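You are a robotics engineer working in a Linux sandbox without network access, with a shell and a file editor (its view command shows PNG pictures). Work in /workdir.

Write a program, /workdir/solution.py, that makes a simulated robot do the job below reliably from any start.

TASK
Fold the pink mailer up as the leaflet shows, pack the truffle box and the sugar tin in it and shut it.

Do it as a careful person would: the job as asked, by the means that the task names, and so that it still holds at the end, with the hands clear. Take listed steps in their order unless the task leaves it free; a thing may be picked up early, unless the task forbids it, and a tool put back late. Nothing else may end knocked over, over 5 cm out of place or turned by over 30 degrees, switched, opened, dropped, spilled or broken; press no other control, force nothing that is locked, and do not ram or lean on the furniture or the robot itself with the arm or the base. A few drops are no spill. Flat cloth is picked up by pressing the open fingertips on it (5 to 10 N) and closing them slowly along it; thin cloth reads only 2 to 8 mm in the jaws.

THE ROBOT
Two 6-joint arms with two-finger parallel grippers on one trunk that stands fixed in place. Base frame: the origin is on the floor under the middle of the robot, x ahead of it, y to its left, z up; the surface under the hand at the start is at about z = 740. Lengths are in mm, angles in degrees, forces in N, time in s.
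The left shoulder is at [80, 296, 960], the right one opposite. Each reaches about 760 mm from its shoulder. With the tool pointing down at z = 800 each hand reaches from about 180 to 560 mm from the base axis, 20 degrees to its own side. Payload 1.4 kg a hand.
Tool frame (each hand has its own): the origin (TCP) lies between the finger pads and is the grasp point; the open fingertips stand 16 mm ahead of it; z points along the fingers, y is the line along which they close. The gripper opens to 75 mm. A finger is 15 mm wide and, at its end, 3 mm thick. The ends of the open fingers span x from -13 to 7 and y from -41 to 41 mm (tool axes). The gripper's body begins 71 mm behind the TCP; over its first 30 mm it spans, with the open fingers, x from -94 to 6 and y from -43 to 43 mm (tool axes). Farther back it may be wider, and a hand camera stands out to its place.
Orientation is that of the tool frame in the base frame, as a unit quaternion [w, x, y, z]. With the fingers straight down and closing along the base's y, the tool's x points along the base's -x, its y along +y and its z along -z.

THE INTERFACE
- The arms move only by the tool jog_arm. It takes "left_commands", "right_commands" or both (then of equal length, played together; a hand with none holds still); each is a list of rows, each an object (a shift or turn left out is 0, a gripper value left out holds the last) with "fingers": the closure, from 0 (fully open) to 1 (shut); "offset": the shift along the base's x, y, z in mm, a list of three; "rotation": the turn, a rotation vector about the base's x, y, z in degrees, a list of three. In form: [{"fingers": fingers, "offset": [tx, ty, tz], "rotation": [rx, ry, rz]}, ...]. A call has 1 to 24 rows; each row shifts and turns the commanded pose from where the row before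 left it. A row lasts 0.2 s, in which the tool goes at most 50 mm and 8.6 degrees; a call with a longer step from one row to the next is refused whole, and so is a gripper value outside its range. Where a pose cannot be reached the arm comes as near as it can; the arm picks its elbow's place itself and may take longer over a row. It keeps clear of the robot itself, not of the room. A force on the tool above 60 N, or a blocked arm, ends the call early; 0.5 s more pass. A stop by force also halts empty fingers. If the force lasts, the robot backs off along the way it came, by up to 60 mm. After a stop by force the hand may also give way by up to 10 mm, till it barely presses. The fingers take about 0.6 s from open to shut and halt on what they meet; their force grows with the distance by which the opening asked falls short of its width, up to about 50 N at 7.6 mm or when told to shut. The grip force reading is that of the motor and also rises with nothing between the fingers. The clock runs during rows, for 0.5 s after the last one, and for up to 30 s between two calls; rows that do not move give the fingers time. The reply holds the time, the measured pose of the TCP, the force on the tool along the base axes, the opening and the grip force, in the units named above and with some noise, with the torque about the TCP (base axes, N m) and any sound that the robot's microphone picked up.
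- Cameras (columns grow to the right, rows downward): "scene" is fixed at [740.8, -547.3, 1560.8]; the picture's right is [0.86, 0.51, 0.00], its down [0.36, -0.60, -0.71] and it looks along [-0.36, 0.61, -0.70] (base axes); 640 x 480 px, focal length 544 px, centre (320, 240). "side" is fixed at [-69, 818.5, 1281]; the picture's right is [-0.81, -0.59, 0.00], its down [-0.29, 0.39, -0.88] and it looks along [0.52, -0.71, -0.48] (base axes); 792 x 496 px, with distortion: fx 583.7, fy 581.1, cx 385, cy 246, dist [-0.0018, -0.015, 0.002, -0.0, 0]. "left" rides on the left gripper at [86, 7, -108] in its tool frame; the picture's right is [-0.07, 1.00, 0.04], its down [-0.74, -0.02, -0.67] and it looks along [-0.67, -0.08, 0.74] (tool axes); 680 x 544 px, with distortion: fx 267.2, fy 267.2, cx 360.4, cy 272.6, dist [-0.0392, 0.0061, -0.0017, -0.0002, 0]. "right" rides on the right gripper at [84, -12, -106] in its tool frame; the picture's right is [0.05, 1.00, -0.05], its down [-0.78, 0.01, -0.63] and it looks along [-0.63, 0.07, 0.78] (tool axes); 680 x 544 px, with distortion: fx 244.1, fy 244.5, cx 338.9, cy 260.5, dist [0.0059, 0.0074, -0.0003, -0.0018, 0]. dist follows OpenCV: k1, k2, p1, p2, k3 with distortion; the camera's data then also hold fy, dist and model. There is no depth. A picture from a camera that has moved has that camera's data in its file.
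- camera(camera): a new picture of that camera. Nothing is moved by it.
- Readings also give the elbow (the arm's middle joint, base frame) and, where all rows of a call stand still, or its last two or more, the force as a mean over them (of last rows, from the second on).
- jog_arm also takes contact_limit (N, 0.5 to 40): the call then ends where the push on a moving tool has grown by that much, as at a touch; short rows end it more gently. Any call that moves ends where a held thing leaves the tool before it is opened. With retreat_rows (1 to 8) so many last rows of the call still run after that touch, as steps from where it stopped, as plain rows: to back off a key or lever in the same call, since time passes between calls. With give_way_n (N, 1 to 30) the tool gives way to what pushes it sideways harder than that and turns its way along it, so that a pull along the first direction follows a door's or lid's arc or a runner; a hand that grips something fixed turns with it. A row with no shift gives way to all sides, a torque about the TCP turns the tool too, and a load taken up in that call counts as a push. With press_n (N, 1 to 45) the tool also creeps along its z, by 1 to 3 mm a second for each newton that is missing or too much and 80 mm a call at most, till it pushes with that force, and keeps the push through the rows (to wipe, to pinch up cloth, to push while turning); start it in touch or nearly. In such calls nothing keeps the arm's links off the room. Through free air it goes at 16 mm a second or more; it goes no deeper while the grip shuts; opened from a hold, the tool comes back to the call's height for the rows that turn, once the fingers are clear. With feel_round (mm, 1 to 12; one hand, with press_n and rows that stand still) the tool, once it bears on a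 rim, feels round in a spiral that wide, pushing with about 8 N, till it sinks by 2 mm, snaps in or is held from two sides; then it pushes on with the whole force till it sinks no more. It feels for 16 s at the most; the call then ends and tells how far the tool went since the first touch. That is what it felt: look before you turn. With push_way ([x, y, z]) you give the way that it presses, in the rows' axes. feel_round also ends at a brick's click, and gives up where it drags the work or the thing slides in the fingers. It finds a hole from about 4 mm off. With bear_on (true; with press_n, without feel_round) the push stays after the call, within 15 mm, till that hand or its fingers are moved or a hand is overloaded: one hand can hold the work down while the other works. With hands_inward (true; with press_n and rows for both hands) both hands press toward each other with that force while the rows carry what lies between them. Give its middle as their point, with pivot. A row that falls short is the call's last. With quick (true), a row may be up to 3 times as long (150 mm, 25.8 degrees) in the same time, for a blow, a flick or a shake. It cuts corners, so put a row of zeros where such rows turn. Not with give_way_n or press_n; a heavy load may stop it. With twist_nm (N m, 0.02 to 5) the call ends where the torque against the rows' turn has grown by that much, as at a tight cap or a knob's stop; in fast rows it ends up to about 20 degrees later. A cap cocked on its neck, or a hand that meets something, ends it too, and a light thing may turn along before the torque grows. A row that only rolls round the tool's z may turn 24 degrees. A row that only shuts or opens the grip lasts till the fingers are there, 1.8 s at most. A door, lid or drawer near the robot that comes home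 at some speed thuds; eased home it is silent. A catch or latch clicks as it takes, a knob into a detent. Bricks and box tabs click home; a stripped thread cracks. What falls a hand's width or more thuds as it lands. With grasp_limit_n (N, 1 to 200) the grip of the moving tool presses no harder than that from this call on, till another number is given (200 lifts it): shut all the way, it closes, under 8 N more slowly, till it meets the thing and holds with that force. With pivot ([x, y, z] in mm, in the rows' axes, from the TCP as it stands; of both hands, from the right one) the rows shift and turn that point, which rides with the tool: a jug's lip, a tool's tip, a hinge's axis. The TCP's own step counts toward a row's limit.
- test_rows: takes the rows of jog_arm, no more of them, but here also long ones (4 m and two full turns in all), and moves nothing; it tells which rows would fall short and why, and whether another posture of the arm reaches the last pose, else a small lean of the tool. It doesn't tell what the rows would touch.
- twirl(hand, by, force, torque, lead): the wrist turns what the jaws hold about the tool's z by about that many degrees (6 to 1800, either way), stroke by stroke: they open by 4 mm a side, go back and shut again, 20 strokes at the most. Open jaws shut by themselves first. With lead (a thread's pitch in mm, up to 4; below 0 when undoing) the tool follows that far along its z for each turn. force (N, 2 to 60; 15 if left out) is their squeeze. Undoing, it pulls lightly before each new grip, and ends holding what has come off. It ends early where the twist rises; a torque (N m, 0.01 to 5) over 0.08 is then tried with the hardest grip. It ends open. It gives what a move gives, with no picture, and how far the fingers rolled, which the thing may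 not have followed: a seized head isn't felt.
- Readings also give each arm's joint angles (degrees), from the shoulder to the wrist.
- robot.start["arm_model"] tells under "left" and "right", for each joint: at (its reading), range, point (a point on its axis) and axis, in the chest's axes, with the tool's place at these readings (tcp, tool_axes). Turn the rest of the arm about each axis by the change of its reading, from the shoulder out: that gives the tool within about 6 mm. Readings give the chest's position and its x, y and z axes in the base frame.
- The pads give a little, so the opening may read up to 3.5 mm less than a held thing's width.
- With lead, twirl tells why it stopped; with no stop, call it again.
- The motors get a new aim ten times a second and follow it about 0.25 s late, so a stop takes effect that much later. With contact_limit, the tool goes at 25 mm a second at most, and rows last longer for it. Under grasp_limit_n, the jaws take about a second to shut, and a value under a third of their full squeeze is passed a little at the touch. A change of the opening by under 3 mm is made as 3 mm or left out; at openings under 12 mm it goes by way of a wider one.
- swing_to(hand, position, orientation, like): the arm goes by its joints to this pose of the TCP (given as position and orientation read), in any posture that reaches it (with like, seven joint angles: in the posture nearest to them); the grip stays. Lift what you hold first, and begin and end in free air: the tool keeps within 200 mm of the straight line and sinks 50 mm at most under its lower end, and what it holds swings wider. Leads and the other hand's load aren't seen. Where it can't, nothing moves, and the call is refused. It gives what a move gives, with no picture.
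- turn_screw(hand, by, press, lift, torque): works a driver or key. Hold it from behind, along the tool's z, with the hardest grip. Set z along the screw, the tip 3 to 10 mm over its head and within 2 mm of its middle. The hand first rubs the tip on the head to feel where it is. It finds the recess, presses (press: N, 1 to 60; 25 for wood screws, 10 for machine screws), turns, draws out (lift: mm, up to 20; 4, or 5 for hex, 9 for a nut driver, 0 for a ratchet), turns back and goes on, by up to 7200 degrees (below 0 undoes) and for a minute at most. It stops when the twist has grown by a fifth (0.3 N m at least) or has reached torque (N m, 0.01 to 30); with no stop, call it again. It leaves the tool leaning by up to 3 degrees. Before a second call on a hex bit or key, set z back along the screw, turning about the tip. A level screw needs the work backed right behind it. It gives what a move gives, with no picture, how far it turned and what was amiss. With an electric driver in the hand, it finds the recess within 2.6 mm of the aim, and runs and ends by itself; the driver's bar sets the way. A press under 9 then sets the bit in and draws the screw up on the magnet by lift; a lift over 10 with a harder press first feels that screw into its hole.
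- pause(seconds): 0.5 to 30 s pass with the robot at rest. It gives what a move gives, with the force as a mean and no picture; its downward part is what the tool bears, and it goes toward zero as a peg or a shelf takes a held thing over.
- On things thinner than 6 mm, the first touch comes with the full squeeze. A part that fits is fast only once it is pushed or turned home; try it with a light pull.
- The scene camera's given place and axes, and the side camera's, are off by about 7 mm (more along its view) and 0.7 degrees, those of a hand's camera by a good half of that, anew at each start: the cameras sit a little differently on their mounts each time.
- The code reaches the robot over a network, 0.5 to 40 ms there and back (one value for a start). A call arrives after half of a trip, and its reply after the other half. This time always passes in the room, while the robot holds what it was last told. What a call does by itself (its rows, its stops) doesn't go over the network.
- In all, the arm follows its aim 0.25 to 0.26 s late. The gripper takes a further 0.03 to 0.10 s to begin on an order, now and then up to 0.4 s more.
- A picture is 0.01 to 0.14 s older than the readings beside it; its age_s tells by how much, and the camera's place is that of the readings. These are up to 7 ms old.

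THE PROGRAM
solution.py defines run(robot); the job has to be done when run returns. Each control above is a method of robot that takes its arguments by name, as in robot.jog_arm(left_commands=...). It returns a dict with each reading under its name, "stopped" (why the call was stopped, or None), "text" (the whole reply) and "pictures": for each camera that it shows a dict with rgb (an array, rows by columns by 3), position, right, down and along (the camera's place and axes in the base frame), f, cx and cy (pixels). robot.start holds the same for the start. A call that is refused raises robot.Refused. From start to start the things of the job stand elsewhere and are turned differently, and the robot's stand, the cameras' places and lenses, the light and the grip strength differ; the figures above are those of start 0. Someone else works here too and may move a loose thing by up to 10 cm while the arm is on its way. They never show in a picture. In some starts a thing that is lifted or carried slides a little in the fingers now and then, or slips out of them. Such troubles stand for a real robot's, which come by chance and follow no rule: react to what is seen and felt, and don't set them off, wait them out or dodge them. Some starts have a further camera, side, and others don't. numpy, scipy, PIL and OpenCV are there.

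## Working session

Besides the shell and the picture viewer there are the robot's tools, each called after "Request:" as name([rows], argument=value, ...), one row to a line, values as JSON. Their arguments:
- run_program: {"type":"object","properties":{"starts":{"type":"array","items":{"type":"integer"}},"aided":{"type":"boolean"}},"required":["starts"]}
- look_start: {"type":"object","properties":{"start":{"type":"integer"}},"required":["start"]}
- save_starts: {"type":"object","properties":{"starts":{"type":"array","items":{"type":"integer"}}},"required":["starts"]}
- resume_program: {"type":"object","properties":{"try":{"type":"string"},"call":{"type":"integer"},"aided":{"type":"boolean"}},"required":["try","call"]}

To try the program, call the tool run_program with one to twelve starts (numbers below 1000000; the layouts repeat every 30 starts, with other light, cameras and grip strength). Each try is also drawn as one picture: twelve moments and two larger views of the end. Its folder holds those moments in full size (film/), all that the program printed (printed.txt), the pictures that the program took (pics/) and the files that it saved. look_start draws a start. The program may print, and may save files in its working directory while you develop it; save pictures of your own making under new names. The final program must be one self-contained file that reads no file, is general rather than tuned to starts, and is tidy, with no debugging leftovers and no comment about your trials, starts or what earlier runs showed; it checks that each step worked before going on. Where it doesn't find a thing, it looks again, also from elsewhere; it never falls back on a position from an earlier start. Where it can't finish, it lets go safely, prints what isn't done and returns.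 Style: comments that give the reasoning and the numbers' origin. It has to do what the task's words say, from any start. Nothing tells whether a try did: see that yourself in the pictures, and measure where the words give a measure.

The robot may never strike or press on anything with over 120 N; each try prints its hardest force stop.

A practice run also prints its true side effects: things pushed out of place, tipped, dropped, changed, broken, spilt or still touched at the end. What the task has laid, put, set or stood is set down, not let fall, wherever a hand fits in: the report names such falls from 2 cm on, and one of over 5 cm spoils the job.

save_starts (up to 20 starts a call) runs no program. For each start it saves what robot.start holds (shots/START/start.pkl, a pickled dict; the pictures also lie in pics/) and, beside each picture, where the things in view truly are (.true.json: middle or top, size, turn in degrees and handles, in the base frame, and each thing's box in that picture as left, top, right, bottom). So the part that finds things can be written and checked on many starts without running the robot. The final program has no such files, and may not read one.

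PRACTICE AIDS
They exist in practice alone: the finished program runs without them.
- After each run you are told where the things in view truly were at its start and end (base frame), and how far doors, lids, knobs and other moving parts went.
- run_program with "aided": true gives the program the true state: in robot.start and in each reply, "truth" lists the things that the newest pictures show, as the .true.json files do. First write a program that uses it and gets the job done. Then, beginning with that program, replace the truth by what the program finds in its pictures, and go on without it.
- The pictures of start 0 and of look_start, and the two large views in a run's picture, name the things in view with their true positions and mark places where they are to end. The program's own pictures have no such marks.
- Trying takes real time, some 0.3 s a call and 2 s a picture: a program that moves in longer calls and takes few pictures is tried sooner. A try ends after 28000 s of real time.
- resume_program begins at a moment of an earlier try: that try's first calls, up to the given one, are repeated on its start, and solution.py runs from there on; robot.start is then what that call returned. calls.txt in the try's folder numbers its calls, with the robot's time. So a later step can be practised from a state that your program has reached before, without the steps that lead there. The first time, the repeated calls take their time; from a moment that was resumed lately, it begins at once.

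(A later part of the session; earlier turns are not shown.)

```bash
cd /workdir; cat src/a_geometry.py src/b_mailer.py
```

```text
"""Fold the pink mailer, pack the truffle box and the sugar tin, and shut it."""
import itertools
import math
from functools import partial

import cv2
import numpy as np
from scipy.ndimage import map_coordinates
from scipy.optimize import least_squares
from scipy.spatial.distance import cdist
from scipy.spatial.transform import Rotation

# ------------------------------------------------------------------------------------------------
# Geometry.  Millimetres, degrees and newtons throughout; a pose is a 4 x 4 matrix.
# ------------------------------------------------------------------------------------------------


class Trouble(Exception):
    """A step did not work out.  The text says what was seen or felt."""


def vec(*values):
    return np.array(values, float)


EX, EY, EZ = np.eye(3)
norm = np.linalg.norm


def unit(v):
    return np.asarray(v, float) / norm(v)


def sin(angle):
    return math.sin(math.radians(angle))


def cos(angle):
    return math.cos(math.radians(angle))


def wrap(angle):
    return (angle + 180) % 360 - 180


def heading(v):
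    return math.degrees(math.atan2(v[1], v[0]))


def rot_x(a):
    return vec([1, 0, 0], [0, cos(a), -sin(a)], [0, sin(a), cos(a)])


def rot_y(a):
    return vec([cos(a), 0, sin(a)], [0, 1, 0], [-sin(a), 0, cos(a)])


def rot_z(a):
    return vec([cos(a), -sin(a), 0], [sin(a), cos(a), 0], [0, 0, 1])


def rot(rotvec):
    return cv2.Rodrigues(np.radians(np.asarray(rotvec, float)))[0]


def rotvec_of(axes):
    return Rotation.from_matrix(axes).as_rotvec(degrees=True)


def pose_of(axes, origin):
    pose = np.eye(4)
    pose[:3, :3], pose[:3, 3] = axes, origin
    return pose


def inverse(pose):
    return pose_of(pose[:3, :3].T, -pose[:3, :3].T @ pose[:3, 3])


def place(pose, points):
    return np.asarray(points, float) @ pose[:3, :3].T + pose[:3, 3]


def motion(change, about):
    """The rigid motion that turns by change[3:] about a point and shifts by change[:3]."""
    turn = rot(change[3:])
    return pose_of(turn, about - turn @ about + change[:3])


def change_between(first, second):
    return np.r_[second[:3, 3] - first[:3, 3], rotvec_of(second[:3, :3] @ first[:3, :3].T)]


def steps(first, last, size):
    """Evenly spaced values from first to last, at most `size` apart."""
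    return np.linspace(first, last, int(math.ceil(np.abs(np.subtract(last, first)).max() / size)) + 1)


# ------------------------------------------------------------------------------------------------
# The arm's chain.  Link lengths and ranges are those of robot.start["arm_model"], written with one
# sign convention for both arms; the ranges are 2 degrees short of the stops.
# ------------------------------------------------------------------------------------------------

SIDES = {"left": -1, "right": 1}
JOINT_LOW = vec(-148, -88, 2, -88, -88, -118)
JOINT_HIGH = vec(148, 118, 175, 88, 88, 118)
UPPER_ARM, FOREARM, WRIST_LINK = 264.0, vec(245, 0, 60), 74.0
TCP_FROM_WRIST = vec(166.3, 0, -44)
TOOL_IN_FLANGE = vec([0, 0, 1], [0, 1, 0], [-1, 0, 0])


def arm_root(side):
    return vec(60, -300 * SIDES[side], 960)


def link_poses(side, q):
    """Poses of upper arm, forearm, wrist link, flange and tool."""
    axes = rot_z(q[0])
    upper = pose_of(axes @ rot_y(q[1]), arm_root(side) + 20 * axes[:, 0])
    fore = upper @ pose_of(rot_y(q[2] - 90), UPPER_ARM * EZ)
    wrist = fore @ pose_of(rot_y(q[3]), FOREARM)
    flange = wrist @ pose_of(rot_z(q[4]) @ rot_x(q[5]), WRIST_LINK * EX)
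    return upper, fore, wrist, flange, flange @ pose_of(TOOL_IN_FLANGE, TCP_FROM_WRIST)


def tool_pose(side, q):
    return link_poses(side, q)[-1]


def solve_joints(side, pose):
    """Joint angles for a tool pose, and the room left to the nearest limit (below 0: out of reach)."""
    flange = pose[:3, :3] @ TOOL_IN_FLANGE.T
    wrist = pose[:3, 3] - flange @ TCP_FROM_WRIST - arm_root(side)
    swing = heading(wrist)
    local = rot_z(-swing) @ flange
    pitch = math.atan2(-local[2, 0], local[0, 0])
    out = math.hypot(wrist[0], wrist[1]) - 20 - WRIST_LINK * math.cos(pitch)
    up = wrist[2] + WRIST_LINK * math.sin(pitch)
    fore, span = math.hypot(FOREARM[0], FOREARM[2]), math.hypot(out, up)
    bend = math.acos(max(-1, min(1, (span ** 2 - UPPER_ARM ** 2 - fore ** 2) / (2 * UPPER_ARM * fore))))
    shoulder = math.atan2(out, up) - math.atan2(fore * math.sin(bend), UPPER_ARM + fore * math.cos(bend))
    elbow = bend + math.atan2(FOREARM[2], FOREARM[0])
    q = np.degrees([math.radians(swing), shoulder, elbow, pitch - shoulder - elbow + math.pi / 2,
                    math.asin(max(-1, min(1, local[1, 0]))), math.atan2(-local[1, 2], local[1, 1])])
    return q, min((q - JOINT_LOW).min(), (JOINT_HIGH - q).min(), (UPPER_ARM + fore - span) / 2)


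def levers(side, q, at):
    """Torque on each joint (N m) for 1 N along each base axis at a point of the tool: 6 x 3."""
    upper, fore, wrist, flange, tool = link_poses(side, q)
    axes = vec(EZ, upper[:3, 1], upper[:3, 1], upper[:3, 1], wrist[:3, 2], flange[:3, 0])
    pivots = vec(arm_root(side), upper[:3, 3], fore[:3, 3], wrist[:3, 3], flange[:3, 3], flange[:3, 3])
    return np.cross(axes, place(tool, at) - pivots) / 1000


# ------------------------------------------------------------------------------------------------
# The mailer.  Its frame lies in the middle of the base panel, half way through the card: x to the
# right, y toward the lid.  The outline is measured from pictures of the flat blank.
# ------------------------------------------------------------------------------------------------

HALF_CARD = 1.5
WALL_Y, LID_Y, TUCK_Y, TUCK_END = 59.0, 126.2, 240.8, 301.0
EAR_X, EAR_END, WING_X, WING_END = 90.0, 146.0, 82.0, 141.0
OUTER_X, TOP_X, INNER_X, INNER_END = 93.3, 160.2, 167.1, 233.0


class Panel:
    """A convex piece of the blank, in the flat blank's coordinates.  Its first side is its crease;
    `sides` marks each side as a cut edge (c), a fold (f) or of no use to the cameras (-)."""

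    def __init__(self, name, parent, corners, sides, mirror=(1, 1)):
        self.name, self.parent, self.sides = name, parent, sides
        self.corners = np.c_[vec(*corners) * mirror, np.zeros(len(corners))]
        along = np.roll(self.corners, -1, 0) - self.corners
        outward = np.cross(along, EZ) / norm(along, axis=1)[:, None]
        self.outward = outward * np.sign(outward[0] @ (self.corners[0] - self.corners.mean(0)))
        self.limits = (self.outward * self.corners).sum(1)
        self.axis, self.away = np.cross(EZ, self.outward[0]), -self.outward[0]
        self.length, self.crease_length = np.ptp(self.corners @ self.away), norm(along[0])

    def spot(self, radius, across):
        """The point of the outer face that lies `radius` from the crease, at `across` along it."""
        return self.away * (self.corners[0] @ self.away + radius) + np.abs(self.axis) * across - HALF_CARD * EZ

    def beyond(self, points):
        """How far points of the flat blank lie outside this panel's outline."""
        return (points @ self.outward.T - self.limits).max(-1)


def cut_panels():
    def strip(half_width, near, far):
        return [(-half_width, near), (half_width, near), (half_width, far), (-half_width, far)]

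    def side_strip(near, far, near_half, far_half):
        return [(near, -near_half), (near, near_half), (far, far_half), (far, -far_half)]

    ear = [(EAR_X, 124), (EAR_X, 61.5), (143, 61.5), (EAR_END, 66), (EAR_END, 108), (121, 122)]
    wing = [(WING_X, 234), (WING_X, 127), (100, 133), (115, 144), (130, 160.5), (WING_END, 177.5), (WING_END, 213)]
    tuck = [(-78, TUCK_Y), (78, TUCK_Y), (78, 281), (72, 295), (56, TUCK_END),
            (-56, TUCK_END), (-72, 295), (-78, 281)]
    panels = [Panel("base", None, strip(OUTER_X, -WALL_Y, WALL_Y), "ffff"),
              Panel("front wall", "base", strip(EAR_X, -WALL_Y, -125.5), "ffcf"),
              Panel("back wall", "base", strip(EAR_X, WALL_Y, LID_Y), "ffff"),
              Panel("lid", "back wall", strip(WING_X, LID_Y, TUCK_Y), "ffff"),
              Panel("tuck flap", "lid", tuck, "fc--c--c")]
    for side, sign in SIDES.items():
        panels += [
            Panel(f"{side} front ear", "front wall", ear, "fc-ccc", (sign, -1)),
            Panel(f"{side} back ear", "back wall", ear, "fc-ccc", (sign, 1)),
            Panel(f"{side} outer wall", "base", side_strip(OUTER_X, TOP_X, 60.4, 60.4), "fcfc", (sign, 1)),
            Panel(f"{side} wall top", f"{side} outer wall", side_strip(TOP_X, INNER_X, 58, 56), "f-f-", (sign, 1)),
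            Panel(f"{side} inner wall", f"{side} wall top", side_strip(INNER_X, INNER_END, 56, 53), "fccc", (sign, 1)),
            Panel(f"{side} lid wing", "lid", wing, "fcccccc", (sign, 1))]
    return panels


PANELS = cut_panels()
PANEL = {panel.name: panel for panel in PANELS}
INDEX = {panel.name: i for i, panel in enumerate(PANELS)}
# Each panel's own plane, and those through its sides (repeated up to eight).
PLANES = np.array([[(0, 0, 1, 0), *np.resize(np.c_[panel.outward, -panel.limits], (8, 4))] for panel in PANELS])


def hangs_on(name, crease):
    return name is not None and (name == crease or hangs_on(PANEL[name].parent, crease))


class Mailer:
    """Where the mailer is and how far each crease is folded."""

    def __init__(self, pose, angles=None):
        self.pose = pose
        self.angles = {panel.name: 0.0 for panel in PANELS[1:]} | (angles or {})
        self.frames = [pose]
        for panel in PANELS[1:]:
            fold = motion(np.r_[0, 0, 0, panel.axis * self.angles[panel.name]], panel.corners[0])
            self.frames.append(self.frames[INDEX[panel.parent]] @ fold)
        self.planes = PLANES @ np.linalg.inv(self.frames)
        self.axes, self.middle = pose[:3, :3], pose[:3, 3]

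    def folded(self, angles):
        return Mailer(self.pose, self.angles | angles)

    def moved(self, pose):
        return Mailer(pose, self.angles)

    def frame(self, name):
        """Takes a point of the flat blank to where it is now on that panel."""
        return self.frames[INDEX[name]]

    def point(self, x, y, z, on="base"):
        return place(self.frame(on), (x, y, z))

    def way(self, x, y, z, on="base"):
        return self.frame(on)[:3, :3] @ vec(x, y, z)

    def lying(self):
        """The panels that lie flat on the table."""
        return [panel.name for panel, frame in zip(PANELS, self.frames) if frame[2, 2] > cos(3)]

    def first_hit(self, eye, rays):
        """For rays from one point: the panel that each meets first (-1: none) and at what multiple of it."""
        nearest, which = np.full(len(rays), np.inf), np.full(len(rays), -1)
        for i, (panel, frame) in enumerate(zip(PANELS, self.frames)):
            start, way = (eye - frame[:3, 3]) @ frame[:3, :3], rays @ frame[:3, :3]
            reach = (math.copysign(HALF_CARD, start[2]) - start[2]) / (way[:, 2] + 1e-12)
            hit = (reach > 0) & (reach < nearest) & (panel.beyond(start + way * reach[:, None]) < 0.3)
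            nearest[hit], which[hit] = reach[hit], i
        return which, nearest

    def distance(self, points, skip=()):
        """Distance from each point to the card, leaving out the named panels."""
        keep = [i for i, panel in enumerate(PANELS) if panel.name not in skip]
        offsets = self.planes[keep] @ np.c_[points, np.ones(len(points))].T
        return np.hypot(offsets[:, 1:].max(1, initial=0), offsets[:, 0]).min(0, initial=1e4) - HALF_CARD
```

```bash
cd /workdir; cat src/e_motion.py
```

```text
# ------------------------------------------------------------------------------------------------
# Moving.  The joints are springs, so a push is made by commanding each joint beyond its place by
# torque / stiffness, and it is felt from how far the joints stay behind their command.
# ------------------------------------------------------------------------------------------------

STIFFNESS = np.radians([80, 80, 80, 10, 10, 10])  # N m per degree, from pressing on the table
FRICTION_LAG = vec(0.16, 0.32, 0.26, 0.3, 0.24, 0.2)  # degrees by which a moving joint trails
OPEN = 75.0
TIP = vec(2, 0, 16)  # the middle of the fingers' ends


class Aim:
    """A waypoint: the tool point `at` lies at `point` and pushes with `force`; the jaws are `gap` apart."""

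    def __init__(self, point, axes, gap, at=TIP, force=(0, 0, 0)):
        self.point, self.axes, self.gap = vec(*point), axes, gap
        self.at, self.force = vec(*at), vec(*force)
        self.pose = pose_of(axes, self.point - axes @ self.at)
        self.shapes = {}

    def but(self, shift=0, **changes):
        given = dict(point=self.point + shift, axes=self.axes, gap=self.gap, at=self.at, force=self.force)
        return Aim(**given | changes)

    def slack(self, shift=0):
        return self.but(shift, force=(0, 0, 0))

    def carried(self, change):
        return self.but(point=place(change, self.point), axes=change[:3, :3] @ self.axes)

    def toward(self, other, share):
        def mix(first, second):
            return first + (second - first) * share

        return Aim(mix(place(self.pose, other.at), other.point),
                   rot(rotvec_of(other.axes @ self.axes.T) * share) @ self.axes,
                   mix(self.gap, other.gap), other.at, mix(self.force, other.force))


def tool_axes(camera_heading, lean=(0, 0)):
    """Fingers down, the camera toward a heading, then the wrist leant by so many degrees along x and y."""
    return rot((-lean[1], lean[0], 0)) @ rot_z(camera_heading) @ np.diag([1.0, -1, -1])


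def balls(*stations):
    """A row of touching balls through stations (x, y, z, radius)."""
    return np.vstack([steps(vec(*a), vec(*b), max(4, 0.4 * (a[3] + b[3]))) for a, b in zip(stations, stations[1:])])


# The robot's shape as balls, from the given sizes and from pictures.  A finger is a three-cornered
# plate: its edge on the camera's side runs along z, the other at 45 degrees.
FINGER_BALLS = np.vstack([balls((5.7, 1.3, 14.7, 1.3), (-4, 11, -48, 11)),
                          balls((-1.5, 1.3, 14.7, 1.3), (-30, 6, -22, 6), (-52, 9, -43, 10), (-82, 12, -58, 15))])
HAND_BALLS = np.vstack([*(balls((-82, y, -68, 13), (-6, y, -68, 13)) for y in (-30, 0, 30)),
                        balls((-44, 0, -166, 29), (-44, 0, -100, 29)), balls((-10, 0, -120, 9), (75, 0, -120, 9)),
                        [(90, 0, -116, 24)]])
LINK_BALLS = [balls((0, 0, 130, 33), (0, 0, 264, 38)), balls((0, 0, 0, 48), (60, 0, 60, 48), (110, 0, 60, 30), (245, 0, 60, 30)),
              vec((0, 0, 0, 36), (74, 0, 50, 32), (74, 0, 70, 32))]
FINGERS = 2 * len(FINGER_BALLS)
GRIPPER = FINGERS + len(HAND_BALLS)
RADII = np.vstack([FINGER_BALLS, FINGER_BALLS, HAND_BALLS, *LINK_BALLS])[:, 3]


def arm_balls(side, q, gap):
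    """The balls' centres: first the fingers, then the rest of the hand, then the links."""
    *links, _, tool = link_poses(side, q)
    finger = FINGER_BALLS + vec(0, gap / 2, 0, 0)
    parts = [(tool, np.vstack([finger, finger * vec(1, -1, 1, 1), HAND_BALLS])), *zip(links, LINK_BALLS)]
    return np.vstack([place(pose, part[:, :3]) for pose, part in parts])


class Arm:
    """One arm: what it was told, what it reads, and where it truly is."""

    def __init__(self, side, reply):
        self.side, self.sign = side, SIDES[side]
        self.calibration = Calibration(side)
        self.correction = np.eye(4)
        self.way_out = []
        self.lag, self.trim = np.zeros(6), np.zeros(6)
        self.read(reply)
        self.told_gap = self.gap
        self.start_afresh()

    def read(self, reply):
        w, x, y, z = reply[f"{self.side}_orientation"]
        self.reading = pose_of(Rotation.from_quat([x, y, z, w]).as_matrix(), reply[f"{self.side}_position"])
        self.joints = solve_joints(self.side, self.reading)[0]
        self.gap = reply[f"{self.side}_width"]

    def start_afresh(self):
        self.told, self.wanted, self.lag = self.reading, self.joints, np.zeros(6)
        self.aim_here()

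    def aim_here(self):
        pose = self.correction @ tool_pose(self.side, self.wanted + self.calibration.joint_error(self.wanted))
        self.aim = Aim(place(pose, TIP), pose[:3, :3], self.told_gap)

    @property
    def pose(self):
        error = self.calibration.joint_error(self.joints, self.aim.force, self.aim.at)
        return self.correction @ tool_pose(self.side, self.joints + error)

    @property
    def point(self):
        return place(self.pose, self.aim.at)

    @property
    def push(self):
        """The force that the tool exerts, good to a newton or two."""
        behind = (solve_joints(self.side, self.told)[0] - self.lag - self.trim - self.joints) / FRICTION_LAG
        slopes = levers(self.side, self.joints, self.aim.at) / (STIFFNESS * FRICTION_LAG)[:, None]
        return np.linalg.lstsq(slopes, behind, rcond=None)[0]

    def joints_for(self, aim):
        """What the joints should read at an aim, what to add for its force, and the room to the limits."""
        q = solve_joints(self.side, inverse(self.correction) @ aim.pose)
        wanted = q[0] - self.calibration.joint_error(q[0], aim.force, aim.at)
        spring = levers(self.side, wanted, aim.at) @ aim.force / STIFFNESS
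        return wanted, spring, min(q[1], (wanted + spring - JOINT_LOW).min(), (JOINT_HIGH - wanted - spring).min())

    def shape_at(self, aim):
        """The arm's balls where they are and where they are commanded to be, and its room to its own limits.
        The robot keeps itself clear by the commanded posture, and keeps its hands 160 mm ahead of its middle."""
        if self.side not in aim.shapes:
            wanted, spring, joint_room = self.joints_for(aim)
            q = solve_joints(self.side, inverse(self.correction) @ aim.pose)[0]
            told = arm_balls(self.side, wanted + spring, aim.gap)
            room = min(2 * joint_room, (told[:, 0] - RADII)[np.r_[:GRIPPER, -3:0]].min() - 160)
            aim.shapes[self.side] = (place(self.correction, arm_balls(self.side, q, aim.gap)), told,
                                     room if joint_room > 0 else joint_room - 50)
        return aim.shapes[self.side]

    def row_to(self, aim):
        wanted, spring, _ = self.joints_for(aim)
        self.lag = np.clip(self.lag + 2 * (wanted - self.wanted), -FRICTION_LAG, FRICTION_LAG)
        change = change_between(self.told, tool_pose(self.side, wanted + spring + self.lag + self.trim))
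        change /= max(1, norm(change[:3]) / 49, norm(change[3:]) / 8.5)
        self.told = pose_of(rot(change[3:]) @ self.told[:3, :3], self.told[:3, 3] + change[:3])
        self.aim, self.wanted = aim, wanted
        if abs(aim.gap - self.told_gap) > 3.1 or aim.gap == 0:  # The jaws make no steps under 3 mm.
            self.told_gap = aim.gap
        return {"offset": change[:3].tolist(), "rotation": change[3:].tolist(),
                "fingers": float(np.clip(1 - self.told_gap / OPEN, 0, 1))}


class Rig:
    """Both arms and the cameras, with what is known of the things that they must keep clear of."""

    def __init__(self, robot):
        self.robot = robot
        self.left, self.right = self.arms = [Arm(side, robot.start) for side in SIDES]
        self.fixed_cameras = [name for name in ("scene", "side") if name in robot.start["pictures"]]
        self.mailer = None
        self.clicks = 0

    @property
    def table(self):
        return self.mailer.middle[2] - HALF_CARD

    def other(self, arm):
        return self.left if arm is self.right else self.right

    def take(self, reply):
        for arm in self.arms:
            arm.read(reply)
        self.clicks += reply["text"].count("click")

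    def follow(self, paths, speed=30, rest=0, **options):
        """Runs arms through their lists of aims side by side, at `speed` millimetres a row."""
        rows = {arm: [] for arm in paths}
        for i in range(max(len(path) for path in paths.values())):
            legs = {arm: (arm.aim, path[min(i, len(path) - 1)]) for arm, path in paths.items()}
            # A newton of push is some 4 mm of command.
            count = math.ceil(max(max(norm(end.point - place(start.pose, end.at)) / speed, 0.5,
                                      norm(end.force - start.force) * 4 / max(speed, 10),
                                      norm(rotvec_of(end.axes @ start.axes.T)) / min(7.5, speed))
                                  for start, end in legs.values()) - 1e-6)
            for arm, (start, end) in legs.items():
                rows[arm] += [arm.row_to(start.toward(end, (k + 1) / count)) for k in range(count)]
        rows = {f"{arm.side}_commands": own + [{"offset": [0, 0, 0]}] * rest for arm, own in rows.items()}
        for first in range(0, max(map(len, rows.values())), 24):
            reply = self.robot.jog_arm(**{key: own[first:first + 24] for key, own in rows.items()}, **options)
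            self.take(reply)
            if reply["stopped"] or "short" in reply["text"]:
                for arm in paths:
                    arm.start_afresh()
                raise Trouble(f"a move ended early: {reply['stopped'] or 'out of reach'}")

    def move(self, arm, *aims, **options):
        self.follow({arm: aims}, **options)

    def room(self, arm, aim, beside=None, mailer=None, touching=()):
        """An arm's least spare room (about millimetres) at an aim, with the other arm at the aim `beside`.
        The fingers may touch the table, card that lies on it and the panels named."""
        mailer = mailer or self.mailer
        centres, told, own_room = arm.shape_at(aim)
        if own_room < -50:
            return own_room
        spare = [own_room, (centres[:, 2] - RADII)[FINGERS:].min() - self.table - 8,
                 (mailer.distance(centres[FINGERS:]) - RADII[FINGERS:]).min() - 3,
                 (mailer.distance(centres[:FINGERS], [*mailer.lying(), *touching]) - RADII[:FINGERS]).min() * 2]
        if beside:
            others = self.other(arm).shape_at(beside)
            true, told = (cdist(*pair) - RADII - RADII[:, None] for pair in zip((centres, told), others))
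            spare += [true.min() - 3, told[GRIPPER:].min() - 22, told[:, GRIPPER:].min() - 22]
        return min(spare)

    def travel(self, arm, goal):
        """Takes one arm through free air, joint by joint, by way of a detour if the straight way is blocked."""
        other, start = self.other(arm), arm.aim.slack()
        arm.correction = arm.calibration.root

        def between(first, last):
            ends = [solve_joints(arm.side, inverse(arm.correction) @ aim.pose)[0] for aim in (first, last)]
            poses = [arm.correction @ tool_pose(arm.side, q) for q in steps(*ends, 2.5)[1:-1]]
            return [Aim(place(pose, TIP), pose[:3, :3], last.gap) for pose in poses] + [last]

        def spare(aim):
            return min(self.room(arm, aim, other.aim), place(aim.pose, TIP)[2] - self.table)

        def room_along(path):
            # Near its ends a path can have no more room than they have.
            least = np.inf
            for k in sorted(range(len(path) - 1), key=lambda k: abs(k - len(path) / 2)):
                least = min(least, spare(path[k]) - min(30, at_start - 2 + 2 * k, at_goal + 2 * (len(path) - k - 3)))
                if least < best[0]:
                    break
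            return least

        def detours(aim):
            return [[], *([aim.but(shift)] for shift in (
                75 * EZ, -90 * aim.axes[:, 2], vec(0, -90 * arm.sign, 50), vec(-60, -40 * arm.sign, 50), 150 * EZ))]

        at_start, at_goal, best = spare(start), spare(goal), (-np.inf, None)
        routes = [[start, *out, *middle, *back, goal] for out in detours(start) for back in detours(goal)
                  for middle in ([], [self.parked(arm)])]
        for route in sorted(routes, key=len):
            if all(arm.joints_for(aim)[2] > 0 for aim in route[1:]):
                path = [aim for leg in zip(route, route[1:]) for aim in between(*leg)]
                best = max(best, (room_along(path), path), key=lambda entry: entry[0])
                if best[0] >= 0:
                    break
        if best[1] is None or min(map(spare, best[1])) < min(0, at_start, at_goal) - 4:
            raise Trouble(f"no free way for the {arm.side} arm")
        if best[0] < 0: debug("travel %.0f" % best[0])
        # Every second point is a row, and the last rows slow down.
        *path, before, goal = start, *best[1]
        self.move(arm, *path[1::2], *(before.toward(goal, share) for share in (0, 0.7, 1)), speed=48)
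        # What is left of the miss in free air is the error in the robot's own weight compensation.
        arm.trim = arm.trim + 0.3 * (arm.wanted - arm.joints)

    def bring(self, goals):
        """Takes the arms to their goals in turn.  The second first makes way if it has to."""
        (first, goal), *_ = goals.items()
        if self.room(first, goal, self.other(first).aim) < min(15, self.room(first, goal)):
            self.park(self.other(first))
        for arm, goal in goals.items():
            self.travel(arm, goal)

    def parked(self, arm):
        return Aim((330, -340 * arm.sign, self.table + 200), tool_axes(180), arm.aim.gap)

    def park(self, *arms):
        for arm in arms:
            if norm(place(arm.aim.pose, TIP) - self.parked(arm).point) > 20:
                self.travel(arm, self.parked(arm))

    def fixed_views(self):
        return [View(self.robot.camera(camera=name)["pictures"][name]) for name in self.fixed_cameras]

    def view(self, arm):
        """A hand's picture, with the calibrated pose of its camera and the other arm masked."""
        view = View(self.robot.camera(camera=arm.side)["pictures"][arm.side])
        arm.correction = arm.calibration.root
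        view.side, view.joints, view.gap = arm.side, arm.joints, arm.gap
        view.mount = inverse(arm.reading) @ view.pose
        view.pose = arm.pose @ arm.calibration.mount(view.mount)
        view.anchor, view.doubt = arm.pose[:3, 3], vec(1.5, 1.5, 1.5, 0.35, 0.35, 0.35)
        centres = self.other(arm).shape_at(self.other(arm).aim)[0]
        sizes = 1.25 * RADII * view.focal[0] / np.maximum((centres - view.eye) @ view.pose[:3, 2], 40)
        for pixel, size in zip(view.pixels(centres[GRIPPER:]), sizes[GRIPPER:]):
            cv2.circle(view.hidden, tuple(int(c) for c in pixel), int(size), 1, -1)
        return view
```

```bash
cd /workdir; cat src/h_strokes.py src/i_flaps.py
```

```text
# ------------------------------------------------------------------------------------------------
# Working with one hand while the other holds.  A stroke is a list of stages: an aim for the working
# hand, and the mailer as it is then.  A plan makes a stroke for a mailer.
# ------------------------------------------------------------------------------------------------


def choose(options, room_of, enough=6):
    """The first of the options that leaves enough room, or else the one that leaves most."""
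    best = (-np.inf, None)
    for option in options:
        least = np.inf
        for room in room_of(option):
            least = min(least, room)
            if least <= best[0]:
                break
        best = max(best, (least, option), key=lambda entry: entry[0])
        if best[0] >= enough:
            break
    debug("room %.0f" % best[0]) if best[0] < enough else 0
    if best[0] < -4:
        raise Trouble("the hands find no room")
    return best[1]


def presses(rig, arm, point, force, gap):
    """Ways for a hand to press the card down with both fingertips at a point."""
    for lean, turn in itertools.product((15, 28, 40), (0, 25, -25, 45, -45, 75, -75)):
        toward = heading(arm_root(arm.side) - point) + turn
        press = Aim(point, tool_axes(toward, lean * vec(cos(toward), sin(toward))), gap, (6.5, 0, 16), -force * EZ)
        if rig.room(arm, press) > 0:
            yield press


def floor_holds(rig, arm, stages, rows=(0, 12, 24, -20, 33)):
    """Holds on the flat card, each after the aim that leads to it.  Those near the line of the stroke's push
    come first; with open jaws and 30 N a hold stands about 1 N m of twist."""
    points = [rig.mailer.point(x, y, HALF_CARD) for y in rows for x in (0, 20, -20, 45, -45, 70, -70)]
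    twists = [max(abs(np.cross(aim.point - point, aim.force)[2]) for aim, _ in stages) for point in points]
    force = 12 + 1.4 * max(norm(aim.force) for aim, _ in stages)
    for twist, point in sorted(zip(twists, points), key=lambda entry: entry[0]):
        for press in presses(rig, arm, point, force, 70 if twist > 500 else 40) if twist < 1100 else ():
            yield press.slack(25 * EZ), press


def key_stages(stroke):
    """The stages at which room is checked: the ends, then some between."""
    return [stroke[round(share * (len(stroke) - 1))] for share in (0, 1, 0.75, 0.4, 0.06, 0.2, 0.6, 0.85)]


def set_up(rig, arm, plans, touching, holds=floor_holds):
    """Picks a plan and brings the hand to its start.  The other hand takes hold of the mailer, unless it
    already holds it.  Gives the stroke's aims, for the mailer as it is seen from there."""
    holder, before = rig.other(arm), rig.mailer
    holding = holder.aim.force.any()

    def options():
        for plan in plans:
            stages = key_stages(plan(before))
            if all(rig.room(arm, aim, None, state, touching) > -4 for aim, state in stages):
                for above, hold in [(holder.aim, holder.aim)] if holding else holds(rig, holder, stages):
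                    yield plan, stages, above, hold

    def room_of(option):
        _, stages, above, hold = option
        yield from (rig.room(arm, aim, braced(hold, aim), state, touching) for aim, state in stages)
        if not holding:
            yield from (rig.room(holder, above, aim, state) for aim, state in stages[:2])
            astride = hold.but(gap=above.gap)
            yield from (rig.room(holder, astride, None, state) for _, state in stages)

    plan, stages, above, hold = choose(options(), room_of)
    debug(plan.keywords, place(inverse(before.pose), hold.point)[:2], before.axes.T @ hold.axes[:, 2] * 10)
    if holding:
        rig.travel(arm, stages[0][0])
        look(rig, arm)
    else:
        rig.bring({holder: above, arm: stages[0][0]})
        look(rig, arm, holder)
        above, hold = (aim.carried(rig.mailer.pose @ inverse(before.pose)) for aim in (above, hold))
        holder.way_out = [hold.slack(), hold.slack().but(gap=above.gap), above]
        rig.move(holder, *holder.way_out[::-1], hold, speed=15)
    return [aim for aim, _ in plan(rig.mailer)]


def braced(hold, aim):
    """The hold, pushing against the working hand: the card slides easily on the table."""
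    return hold.but(force=vec(*-0.8 * aim.force[:2], hold.force[2])) if aim.force.any() or hold.force[:2].any() else hold


def work(rig, arm, *aims, **options):
    holder = rig.other(arm)
    rig.follow({arm: aims, holder: [braced(holder.aim, aim) for aim in aims]}, **options)


def let_go(rig, holder):
    rig.move(holder, *holder.way_out, speed=20)


# ------------------------------------------------------------------------------------------------
# Folding the tray.  The card keeps only a good half of any bend, somewhat more if it is held for some
# seconds.  So a flap that is to stand upright by itself has to be folded nearly flat first.
# ------------------------------------------------------------------------------------------------


def crease_torque(mailer, name, angle):
    """About what it takes (N mm) to bend a crease to this angle, as felt by the arm.  A crease is springy
    up to where it was bent before, a fresh one for 8 degrees, and it softens as it is bent farther."""
    rest = max(mailer.angles[name], 0)
    strength = PANEL[name].crease_length * np.interp(angle, (45, 110), (1.7, 1.0))
    return strength * np.clip((angle - rest) / (8 + 0.85 * rest), 0, 1)


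def side_angles(side, outer, fold):
    """A side wall's three creases.  The two at its top lie 7 mm apart and share their fold."""
    return {f"{side} outer wall": outer, f"{side} wall top": fold / 2, f"{side} inner wall": fold / 2}


def hook(mailer, arm, panel, tilt, pitch, gap=36):
    """Jaws that open across a crease on the table.  The aim's point is the tip of the outer finger's inner face."""
    homeward = panel.axis * np.sign(mailer.way(*panel.axis) @ (arm_root(arm.side) - mailer.middle))
    axes = mailer.axes @ tool_axes(heading(homeward), tilt * panel.away + pitch * homeward)
    at = vec(2 + min(pitch, 4.5), math.copysign(gap / 2, axes[:, 1] @ mailer.way(*panel.away)), 16)
    return Aim(mailer.middle, axes, gap, at)


def scoop_stroke(mailer, arm, name, edge, last, across, pitch):
    """A finger pushes on the cut edge of the flat panel `edge` and lifts it by friction, which bends the
    crease `name`.  The friction is about 0.65, so the push is some three times the lift."""
    panel = PANEL[edge]
    spot, finger = panel.spot(panel.length, across), hook(mailer, arm, panel, 4, pitch)
    lever = (spot - PANEL[name].corners[0]) @ panel.away
    push = 4.5 + 1.8 * crease_torque(Mailer(mailer.pose), name, 20) / lever
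    stages = []
    for angle in np.degrees(np.r_[0:12:3, 12:math.radians(last) * lever:6] / lever):
        state = mailer.folded({name: angle})
        lean = push * np.interp(angle, (20, 50), (1, 0.5))
        force = state.way(*(crease_torque(mailer, name, angle) / lever * EZ - lean * panel.away), on=edge)
        stages.append((finger.but(point=state.point(*spot, on=edge), force=force), state))
    clear = mailer.way(*panel.away) * 8 + 30 * EZ
    return [(stages[0][0].slack(clear), mailer), *stages, (stages[-1][0].slack(clear), mailer)]


def fold_stroke(mailer, arm, name, last, across, pitch):
    """A finger gets behind the edge of a flap that stands off the table, and folds it over."""
    panel = PANEL[name]
    finger, stages = hook(mailer, arm, panel, 12, pitch), []
    for angle in steps(mailer.angles[name], last, 8):
        state = mailer.folded({name: angle})
        depth = min(15, 0.6 * panel.length * sin(min(angle, 90)))
        inward = finger.axes[:, 2] if angle < 78 else -state.way(*panel.away, on=name)
        force = state.way(0, 0, crease_torque(mailer, name, angle) / (panel.length - 8), on=name)
        stages.append((finger.but(point=state.point(*panel.spot(panel.length, across), on=name) + depth * inward,
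                                  force=force), state))
    # The flap follows the finger back, instead of snapping up.
    back = [(aim.slack(), state) for aim, state in stages[::-2] if state.angles[name] > 0.6 * last]
    behind = stages[0][0].slack(mailer.way(*panel.away) * 10)
    return [(behind.but(30 * EZ), mailer), (behind, mailer), *stages, *back, (back[-1][0].but(35 * EZ), back[-1][1])]


def plough(state, name, parent, spot, slant, camera_way, spare, turn=(0, 0, 0)):
    """The jaws straddle a crease: one fingertip bears on the flap's `spot`, the other finger stays `spare`
    behind the flap's parent.  The fingers point along the parent, slanting away from the camera's side; then
    the hand is turned by `turn`.  Directions are those of the flat blank."""
    away = PANEL[name].away
    z, x = -away * cos(slant) - camera_way * sin(slant), camera_way * cos(slant) - away * sin(slant)
    axes = rot(turn) @ np.c_[x, np.cross(z, x), z]
    point = state.point(*spot, on=name)
    gap = np.clip((place(inverse(state.frame(parent)), point)[2] + HALF_CARD + spare) / abs(axes[2, 1]), 0, OPEN)
    return Aim(point, state.frame(parent)[:3, :3] @ axes, gap, (2, math.copysign(gap / 2, axes[2, 1]), 16))


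def finish_stroke(rig, arm, creases):
    let_go(rig, rig.other(arm))
    look(rig, arm, rig.other(arm), creases={crease: 5 for crease in creases})


def holds_for(name):
    return partial(floor_holds, rows=(85, 40, 20)) if PANEL[name].parent == "back wall" else floor_holds


def scoop(rig, arm, name, edge, last, acrosses):
    """Lifts a flat flap off the table."""
    plans = (partial(scoop_stroke, arm=arm, name=name, edge=edge, last=last, across=across, pitch=pitch)
             for pitch in (0, 8, 16) for across in acrosses)
    start, at_edge, *aims = set_up(rig, arm, plans, [edge], holds_for(name))
    behind = rig.mailer.way(*PANEL[name].away)
    # The fingertip sticks to the table, so it may only just touch it on its way to the edge.
    outside = at_edge.slack(5 * behind)
    work(rig, arm, start, outside.but(6 * EZ), outside.but(-1.5 * EZ), speed=12)
    floor = np.clip((arm.point - outside.point)[2] - 1.5, -4, 0) * EZ
    work(rig, arm, at_edge.but(floor, force=at_edge.force - 2.5 * EZ), speed=4, rest=2)
    show(rig, arm)
    found = floor + behind * np.clip((arm.point - at_edge.point) @ behind, -5, 1)
    work(rig, arm, *(aim.but(found) for aim in aims), speed=12)
    finish_stroke(rig, arm, [name])


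def fold_over(rig, arm, name, last, acrosses, seconds):
    """Folds a flap that stands off the table to the angle `last`, and keeps it there for a while."""
    plans = (partial(fold_stroke, arm=arm, name=name, last=last, across=across, pitch=pitch)
             for pitch in (20, 35, 5) for across in acrosses[::-1])
    aims = set_up(rig, arm, plans, [name], holds_for(name))
    deepest = max(k for k, aim in enumerate(aims) if aim.force.any())
    work(rig, arm, *aims[:deepest + 1], speed=12)
    rig.robot.pause(seconds=seconds)
    show(rig, arm); truth(rig, arm.side)
    work(rig, arm, *aims[deepest + 1:], speed=20)
    finish_stroke(rig, arm, [name])


def crease_front_wall(rig, arm):
    acrosses = [x * arm.sign for x in (26, 50)]
    scoop(rig, arm, "front wall", "front wall", 38, acrosses)
    truth(rig)
    fold_over(rig, arm, "front wall", 142, acrosses, 10)


def crease_back_ear(rig, arm):
    name = f"{arm.side} back ear"
    scoop(rig, arm, name, name, 45, [85])
    truth(rig)
    fold_over(rig, arm, name, 160, [85], 5)


def crease_side(rig, arm):
    scoop(rig, arm, f"{arm.side} outer wall", f"{arm.side} inner wall", 50, [0])


def pinch_stroke(mailer, name, radius, across, slant, camera_way, lean):
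    """Sweeps an upright flap round its crease and pinches it nearly flat on its parent."""
    def stage(angle, spare, off=0):
        state = mailer.folded({name: angle})
        share = np.interp(angle, (50, 130), (1, 0))
        spot = PANEL[name].spot(radius, across) - off * EZ
        aim = plough(state, name, PANEL[name].parent, spot, slant, camera_way, spare, share * lean * EX)
        force = state.way(0, 0, crease_torque(mailer, name, angle) / radius * (off == 0) * (spare > 5), on=name)
        return aim.but(force=force), state

    def wide(angle):
        return 10 + radius * (1 - sin(min(angle, 90)))

    first = mailer.angles[name]
    start, end = stage(first, wide(first), 15), stage(90, wide(90), 10)
    return [(start[0].but(-35 * start[0].axes[:, 2]), mailer), start,
            *(stage(angle, wide(angle)) for angle in steps(first, 120, 10)),
            *(stage(angle, spare) for angle, spare in ((132, 8), (144, 4), (156, 0), (170, 0), (170, 0), (170, 0))),
            stage(140, 12, 1), stage(115, 12, 1), end, (end[0].but(-60 * end[0].axes[:, 2]), end[1])]


def crease_front_ear(rig, arm):
    name = f"{arm.side} front ear"
    plans = (partial(pinch_stroke, name=name, radius=46, across=-77, slant=slant, camera_way=EY, lean=20)
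             for slant in (-48, -56, -40))
    aims = set_up(rig, arm, plans, (name, "front wall"))
    work(rig, arm, *aims, speed=12)
    finish_stroke(rig, arm, [name])


def ear_stroke(mailer, side, tilt):
    """Takes a back ear by its faces and pulls the back wall up by it.  The ear swivels in the grip."""
    ear = f"{side} back ear"

    def stage(angle, gap, off=0):
        state = mailer.folded({"back wall": angle, ear: np.interp(angle, (0, 60), (mailer.angles[ear], 90))})
        axes = mailer.axes @ tool_axes(-90, (0, -np.interp(angle, (0, 80), (12, tilt))))
        point = state.point(*PANEL[ear].spot(38, 90) + HALF_CARD * EZ, on=ear)
        lever = np.cross(mailer.way(1, 0, 0), point - mailer.point(0, WALL_Y, 0))
        force = lever / (lever @ lever) * crease_torque(mailer, "back wall", angle) * (gap == 0)
        return Aim(point - off * axes[:, 2], axes, gap, (0, 0, 12), force), state

    first = max(mailer.angles["back wall"], 0)
    return [stage(first, 36, 50), stage(first, 36), *(stage(angle, 0) for angle in steps(first, 90, 6))]


def raise_back_wall(rig, arm):
    """Leaves the hand holding the back wall upright and the tray down, both by the ear."""
    ear = f"{arm.side} back ear"
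    start, astride, *aims = set_up(rig, arm, (partial(ear_stroke, side=arm.side, tilt=t) for t in (46, 42, 50)), [ear])
    rig.move(arm, start, astride, speed=15)
    rig.move(arm, astride.but(gap=0), rest=5, grasp_limit_n=20)
    show(rig, arm)
    work(rig, arm, *aims)
    show(rig, arm)
    rig.move(arm, aims[-1].but(force=-18 * EZ), grasp_limit_n=200)
    show(rig, arm)
    rig.mailer = rig.mailer.folded({"back wall": 90, ear: 90})
    let_go(rig, rig.other(arm))
    look(rig, rig.other(arm), creases={"back wall": 5})


def roll_stroke(mailer, side, across, slant):
    """One finger raises a side till it leans on the front and back walls, and tips the inner wall over the
    ears.  With the other finger behind the outer wall it then rolls the inner wall down and pinches it home."""
    name, parent = f"{side} inner wall", f"{side} outer wall"

    def stage(outer, fold, off=(0, 0)):
        state = mailer.folded(side_angles(side, outer, fold))
        radius = np.interp(fold, (40, 120), (50, 42))
        lean = np.interp(outer + fold, (20, 90, 200, 270), (50, 20, 12, 0))
        spare = np.interp(fold, (0, 70, 105, 174, 180), (55, 10, 0, 0, -4))
        aim = plough(state, name, parent, PANEL[name].spot(radius + off[0], across) - off[1] * EZ, slant, -EY,
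                     spare * min(1, outer / 90), (90 - outer - lean) * PANEL[name].axis)
        push = crease_torque(mailer, name, fold / 2) / radius if fold else crease_torque(mailer, parent, outer) / 130
        force = state.way(*(EZ - 0.4 * PANEL[name].away), on=name) * push * np.interp(fold, (80, 130), (1, 0))
        return aim.but(force=force), state

    first, home = mailer.angles[parent], stage(90, 180)
    opened = home[0].but(point=place(home[0].pose, TIP), at=TIP, gap=34)
    return [stage(first, 0, (50, 0)), stage(first, 0, (25, 16)), stage(first, 0, (5, 14)),
            *(stage(outer, 0) for outer in steps(first + 5, 90, 7)),
            *(stage(90, fold) for fold in steps(8, 174, 8)), *[home] * 4,
            (opened, home[1]), (opened, home[1]), (opened.but(-75 * opened.axes[:, 2]), home[1])]


def roll_side(rig, arm):
    walls = list(side_angles(arm.side, 90, 180))
    plans = (partial(roll_stroke, side=arm.side, across=across, slant=slant) for across in (0, -10) for slant in (32, 40))
    aims = set_up(rig, arm, plans, [*walls, f"{arm.side} front ear", f"{arm.side} back ear"])
    work(rig, arm, *aims, speed=16)
    rig.mailer = rig.mailer.folded(side_angles(arm.side, 90, 180))
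    look(rig, arm, creases={wall: 5 for wall in walls})
```

```bash
cd /workdir; cat dev/harness.py dev/e.py dev/fake.py dev/dry.py dev/mk.sh dev/ed.py
```

```text
# ---- development harness (not part of the final program) ----
import pickle, os, time, traceback
np.set_printoptions(precision=1,suppress=True,linewidth=200)
SHORT={p.name:''.join(w[0] for w in p.name.split()) for p in PANELS}
class Wrap:
    def __init__(s,robot,n=0): s.r=robot; s.start=robot.start; s.n=n; s.truth={}; s.pics=[]; s.t=0
    def __getattr__(s,k):
        def f(**kw):
            s.n+=1; r=getattr(s.r,k)(**kw); s.t=r.get('t',s.t)
            if k=='camera': s.truth.update({t['name']:t for t in r.get('truth') or []}); s.pic=r['pictures'][kw['camera']]
            for l in r['text'].split('\n'):
                if 'sound' in l or 'short' in l: print('  #%d'%s.n,l[:200])
            return r
        return f
def angs(d): return ' '.join('%s=%.0f'%(SHORT[k],v) for k,v in d.items() if abs(v)>.7)
def truth(rig,*cams,tag='',use=False,keep=False):
    R=rig.robot
    if cams and not keep: R.truth={}
    for c in cams: R.camera(camera=c); cv2.imwrite('p%03d_%s.jpg'%(R.n,c),np.asarray(R.pic['rgb'],np.uint8)[...,::-1])
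    m=R.truth.get('pink mailer'); A={p.name:R.truth['pink mailer '+p.name]['now'] for p in PANELS[1:] if 'pink mailer '+p.name in R.truth}
    if m: print('  #%d TRUE'%R.n,tag,[int(v) for v in m['centre']],int(m['yaw']),m['tilt'] or '',angs(A))
    if use: rig.mailer=rig.mailer.folded(A)
    return A
def show(rig,arm,tag=''):
    M=rig.mailer; print('  #%d'%rig.robot.n,tag,arm.side[0],place(inverse(M.pose),arm.point),'err',M.axes.T@(arm.point-arm.aim.point),'push',M.axes.T@arm.push,'w',arm.gap)
_look=look
def look(rig,*arms,**kw):
    R=rig.robot; R.truth={}; guess=rig.mailer; got=[]; v0=rig.view
    def view(arm):
        v=v0(arm); got.append(({**R.pic,'rgb':cv2.imencode('.png',np.asarray(R.pic['rgb'],np.uint8))[1]},arm.side,v.pose,v.anchor,np.packbits(v.hidden)))
        if CHEAT: rig.mailer=rig.mailer.folded({p.name:R.truth['pink mailer '+p.name]['now'] for p in PANELS[1:] if 'pink mailer '+p.name in R.truth})
        return v
    rig.view=view
    try: r=_look(rig,*arms,**kw)
    finally:
        del rig.view
        pickle.dump(dict(views=got,pose=guess.pose,angles=guess.angles,kw=kw,truth=R.truth,out=(rig.mailer.pose,rig.mailer.angles)),open('look%03d.pkl'%R.n,'wb'))
    M=rig.mailer
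    if VERBOSE:
        print('  #%d look'%R.n,''.join(a.side[0] for a in arms),'%.2f'%r,M.middle[:2],'%.1f'%heading(M.axes[:,0]),angs({k:M.angles[k] for k in kw.get('creases') or {}}),'corr',*[place(a.correction@inverse(a.calibration.root),a.point)-a.point for a in arms]); truth(rig)
    return r
def pack_state(o):
    if isinstance(o,(list,tuple)): return type(o)(pack_state(x) for x in o)
    if isinstance(o,dict): return {k:pack_state(v) for k,v in o.items()}
    if type(o).__name__ in globals() and hasattr(o,'__dict__'): return {'__cls':type(o).__name__,**{k:pack_state(v) for k,v in o.__dict__.items() if k not in('robot','arms','shapes')}}
    return o
def unpack_state(o):
    if isinstance(o,(list,tuple)): return type(o)(unpack_state(x) for x in o)
    if isinstance(o,dict):
        d={k:unpack_state(v) for k,v in o.items() if k!='__cls'}
        if '__cls' not in o: return d
        x=object.__new__(globals()[o['__cls']]); x.__dict__.update(d)
        if o['__cls']=='Aim': x.shapes={}
        if o['__cls']=='Mailer': x.__init__(x.pose,x.angles)
        return x
    return o
def save(rig,name):
    pickle.dump((rig.robot.n,pack_state(rig)),open('ck_%s.pkl'%name,'wb')); print('CK',name,'call',rig.robot.n,'t %.0f'%rig.robot.t)
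def restore(robot,run,name):
    import glob
    n,st=pickle.load(open(glob.glob('/workdir/runs/%s*/ck_%s.pkl'%(run,name))[0],'rb')); rig=unpack_state(st); rig.arms=[rig.left,rig.right]
    if robot: rig.robot=Wrap(robot,n)
    return rig
CHEAT=False; VERBOSE=True
def debug(*a): print('  ',*[{k:v for k,v in x.items() if isinstance(v,(int,float,str))} if isinstance(x,dict) else x for x in a])
def step(rig,f,*a,name=None,cams=('scene',)):
    name=name or f.__name__+''.join('_'+x.side[0] for x in a if hasattr(x,'side')); print('==',name)
    try: f(rig,*a)
    finally: t=rig.robot.truth; truth(rig,*cams,keep=True,use=CHEAT)
    save(rig,name)
def bname(i):
    n=len(FINGER_BALLS)
    if i<FINGERS: return 'f(%d,%d)'%(FINGER_BALLS[i%n,0],FINGER_BALLS[i%n,2])
    if i<GRIPPER: return 'h(%d,%d)'%(HAND_BALLS[i-FINGERS,0],HAND_BALLS[i-FINGERS,2])
    return 'link%d'%(i-len(RADII))
def why(rig,aims,M=None,touching=(),lim=10):
    M=M or rig.mailer; out=[]; sh=[a.shape_at(b) for a,b in aims.items()]
    for (c,told,own),al,(a,aim) in zip(sh,(touching,()),aims.items()):
        s=a.side[0]; w=a.joints_for(aim); out+=[(own,s+' own %s'%np.round(w[0]+w[1]).astype(int))]
        d=(c[:,2]-RADII)[FINGERS:]-rig.table-8; out+=[(d.min(),s+' table '+bname(d.argmin()+FINGERS))]
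        for p in PANELS:
            d=M.distance(c,[n for n in PANEL if n!=p.name])-RADII; d[FINGERS:]-=3; d[:FINGERS]*=2
            if p.name in [*M.lying(),*al]: d[:FINGERS]=99
            out+=[(d.min(),s+' %s %s'%(SHORT[p.name],bname(d.argmin())))]
    if len(sh)==2:
        for k in (0,1):
            d=cdist(sh[0][k],sh[1][k])-RADII-RADII[:,None]-(3,22)[k]
            if k: d[:GRIPPER,:GRIPPER]=99
            i,j=np.unravel_index(d.argmin(),d.shape); out+=[(d.min(),'arms %s %s'%(bname(i),bname(j)))]
    return '; '.join('%.0f %s'%o for o in sorted(out)[:3] if o[0]<lim)
def whys(rig,arm,stroke,touching,hold=None,lim=8):
    last=None
    for i,(aim,st) in enumerate(stroke):
        w=why(rig,{arm:aim,**({rig.other(arm):hold} if hold else {})},st,touching,lim)
        if w and w!=last: print(' ',i,w)
        last=w
def run(robot):
    try: main(robot)
    except Exception as e: print('FAIL',repr(e),[(f.name,f.lineno) for f in traceback.extract_tb(e.__traceback__)][2:]); raise SystemExit(1)
CHUNK=0
_work=work
def work(rig,arm,*aims,**o):
    if len(aims)<10 or not CHUNK: return _work(rig,arm,*aims,**o)
    for i in range(0,len(aims),CHUNK):
        _work(rig,arm,*aims[i:i+CHUNK],**o); show(rig,arm); truth(rig,arm.side,*CAMS)
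CAMS=()
CHEAT=True; VERBOSE=False
def main(robot):
    global CHUNK
    rig=restore(robot,'024_start21','cal'); L,R=rig.arms
    step(rig,crease_front_wall,R); assert rig.mailer.angles['front wall']>65
    step(rig,crease_back_ear,L); step(rig,crease_back_ear,R); CHUNK=5; step(rig,crease_front_ear,R); CHUNK=0; step(rig,crease_side,R)
    step(rig,raise_back_wall,L); CHUNK=5; step(rig,roll_side,R)
"kinematic stand-in for the robot, to try planning offline"
from use import *
import use
class Fake:
    def __init__(s,rig): s.rig=rig; s.n=0; s.t=0; s.truth={}; s.rows=0
    def jog_arm(s,**kw):
        s.n+=1; s.rows+=max(len(v) for k,v in kw.items() if 'commands' in k); r={'stopped':None,'text':''}
        for a in s.rig.arms:
            T=tool_pose(a.side,a.wanted); q=Rotation.from_matrix(T[:3,:3]).as_quat(); r[a.side+'_orientation']=[q[3],*q[:3]]; r[a.side+'_position']=T[:3,3]; r[a.side+'_width']=max(a.told_gap,2)
        return r
def fake(x=385,y=0,yaw=-90,angles={}):
    st={'pictures':{}}
    for h,sg in SIDES.items(): st.update({h+'_orientation':[0,0,1,0],h+'_position':[330,-340*sg,956],h+'_width':75})
    class R: start=st
    rig=Rig(R); rig.robot=Fake(rig); rig.mailer=Mailer(pose_of(rot_z(yaw),(x,y,741.5)),angles); return rig
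use.look=lambda *a,**k:1; use.show=use.truth=lambda *a,**k:None
"dry run of e.py with the kinematic stand-in; flaps take the rest angle that their deepest planned fold gives"
from fake import *
G=use.__dict__
exec(open('e.py').read(),G)
def rest(robot,run,name):
    rig=restore(None,run,name); rig.robot=Fake(rig); return rig
su=G['set_up']; deep={}
def set_up(rig,arm,plans,touching,*a,**k):
    plans=list(plans); deep.clear()
    for n in touching: deep[n]=max(s.angles[n] for _,s in plans[0](rig.mailer))
    return su(rig,arm,plans,touching,*a,**k)
def look(rig,*a,creases={},**k):
    if not any(x.aim.force.any() for x in rig.arms) and not (len(creases)==3 and min(deep.get(c,0) for c in creases)>85):
        rig.mailer=rig.mailer.folded({c:max(rig.mailer.angles[c],.54*deep.get(c,0)-4.4) for c in creases})
    return 1
G.update(restore=rest,set_up=set_up,look=look,save=lambda rig,n:print('   calls',rig.robot.n))
t=time.time()
try: G['run'](None)
except SystemExit: pass
print('%.0f s'%(time.time()-t))
#!/bin/bash
cd /workdir; cat src/*.py dev/harness.py dev/e.py > solution.py; python -m py_compile solution.py
def sub(f,*pairs):
    import glob
    f=glob.glob('/workdir/src/%s*'%f)[0] if '/' not in f else f; s=open(f).read()
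    for a,b in zip(pairs[::2],pairs[1::2]):
        if isinstance(a,tuple):
            i=s.index(a[0]); j=s.index(a[1],i) if a[1] else len(s); s=s[:i]+b+s[j:]
        else:
            assert s.count(a)==1,(s.count(a),a); s=s.replace(a,b)
    open(f,'w').write(s)
```

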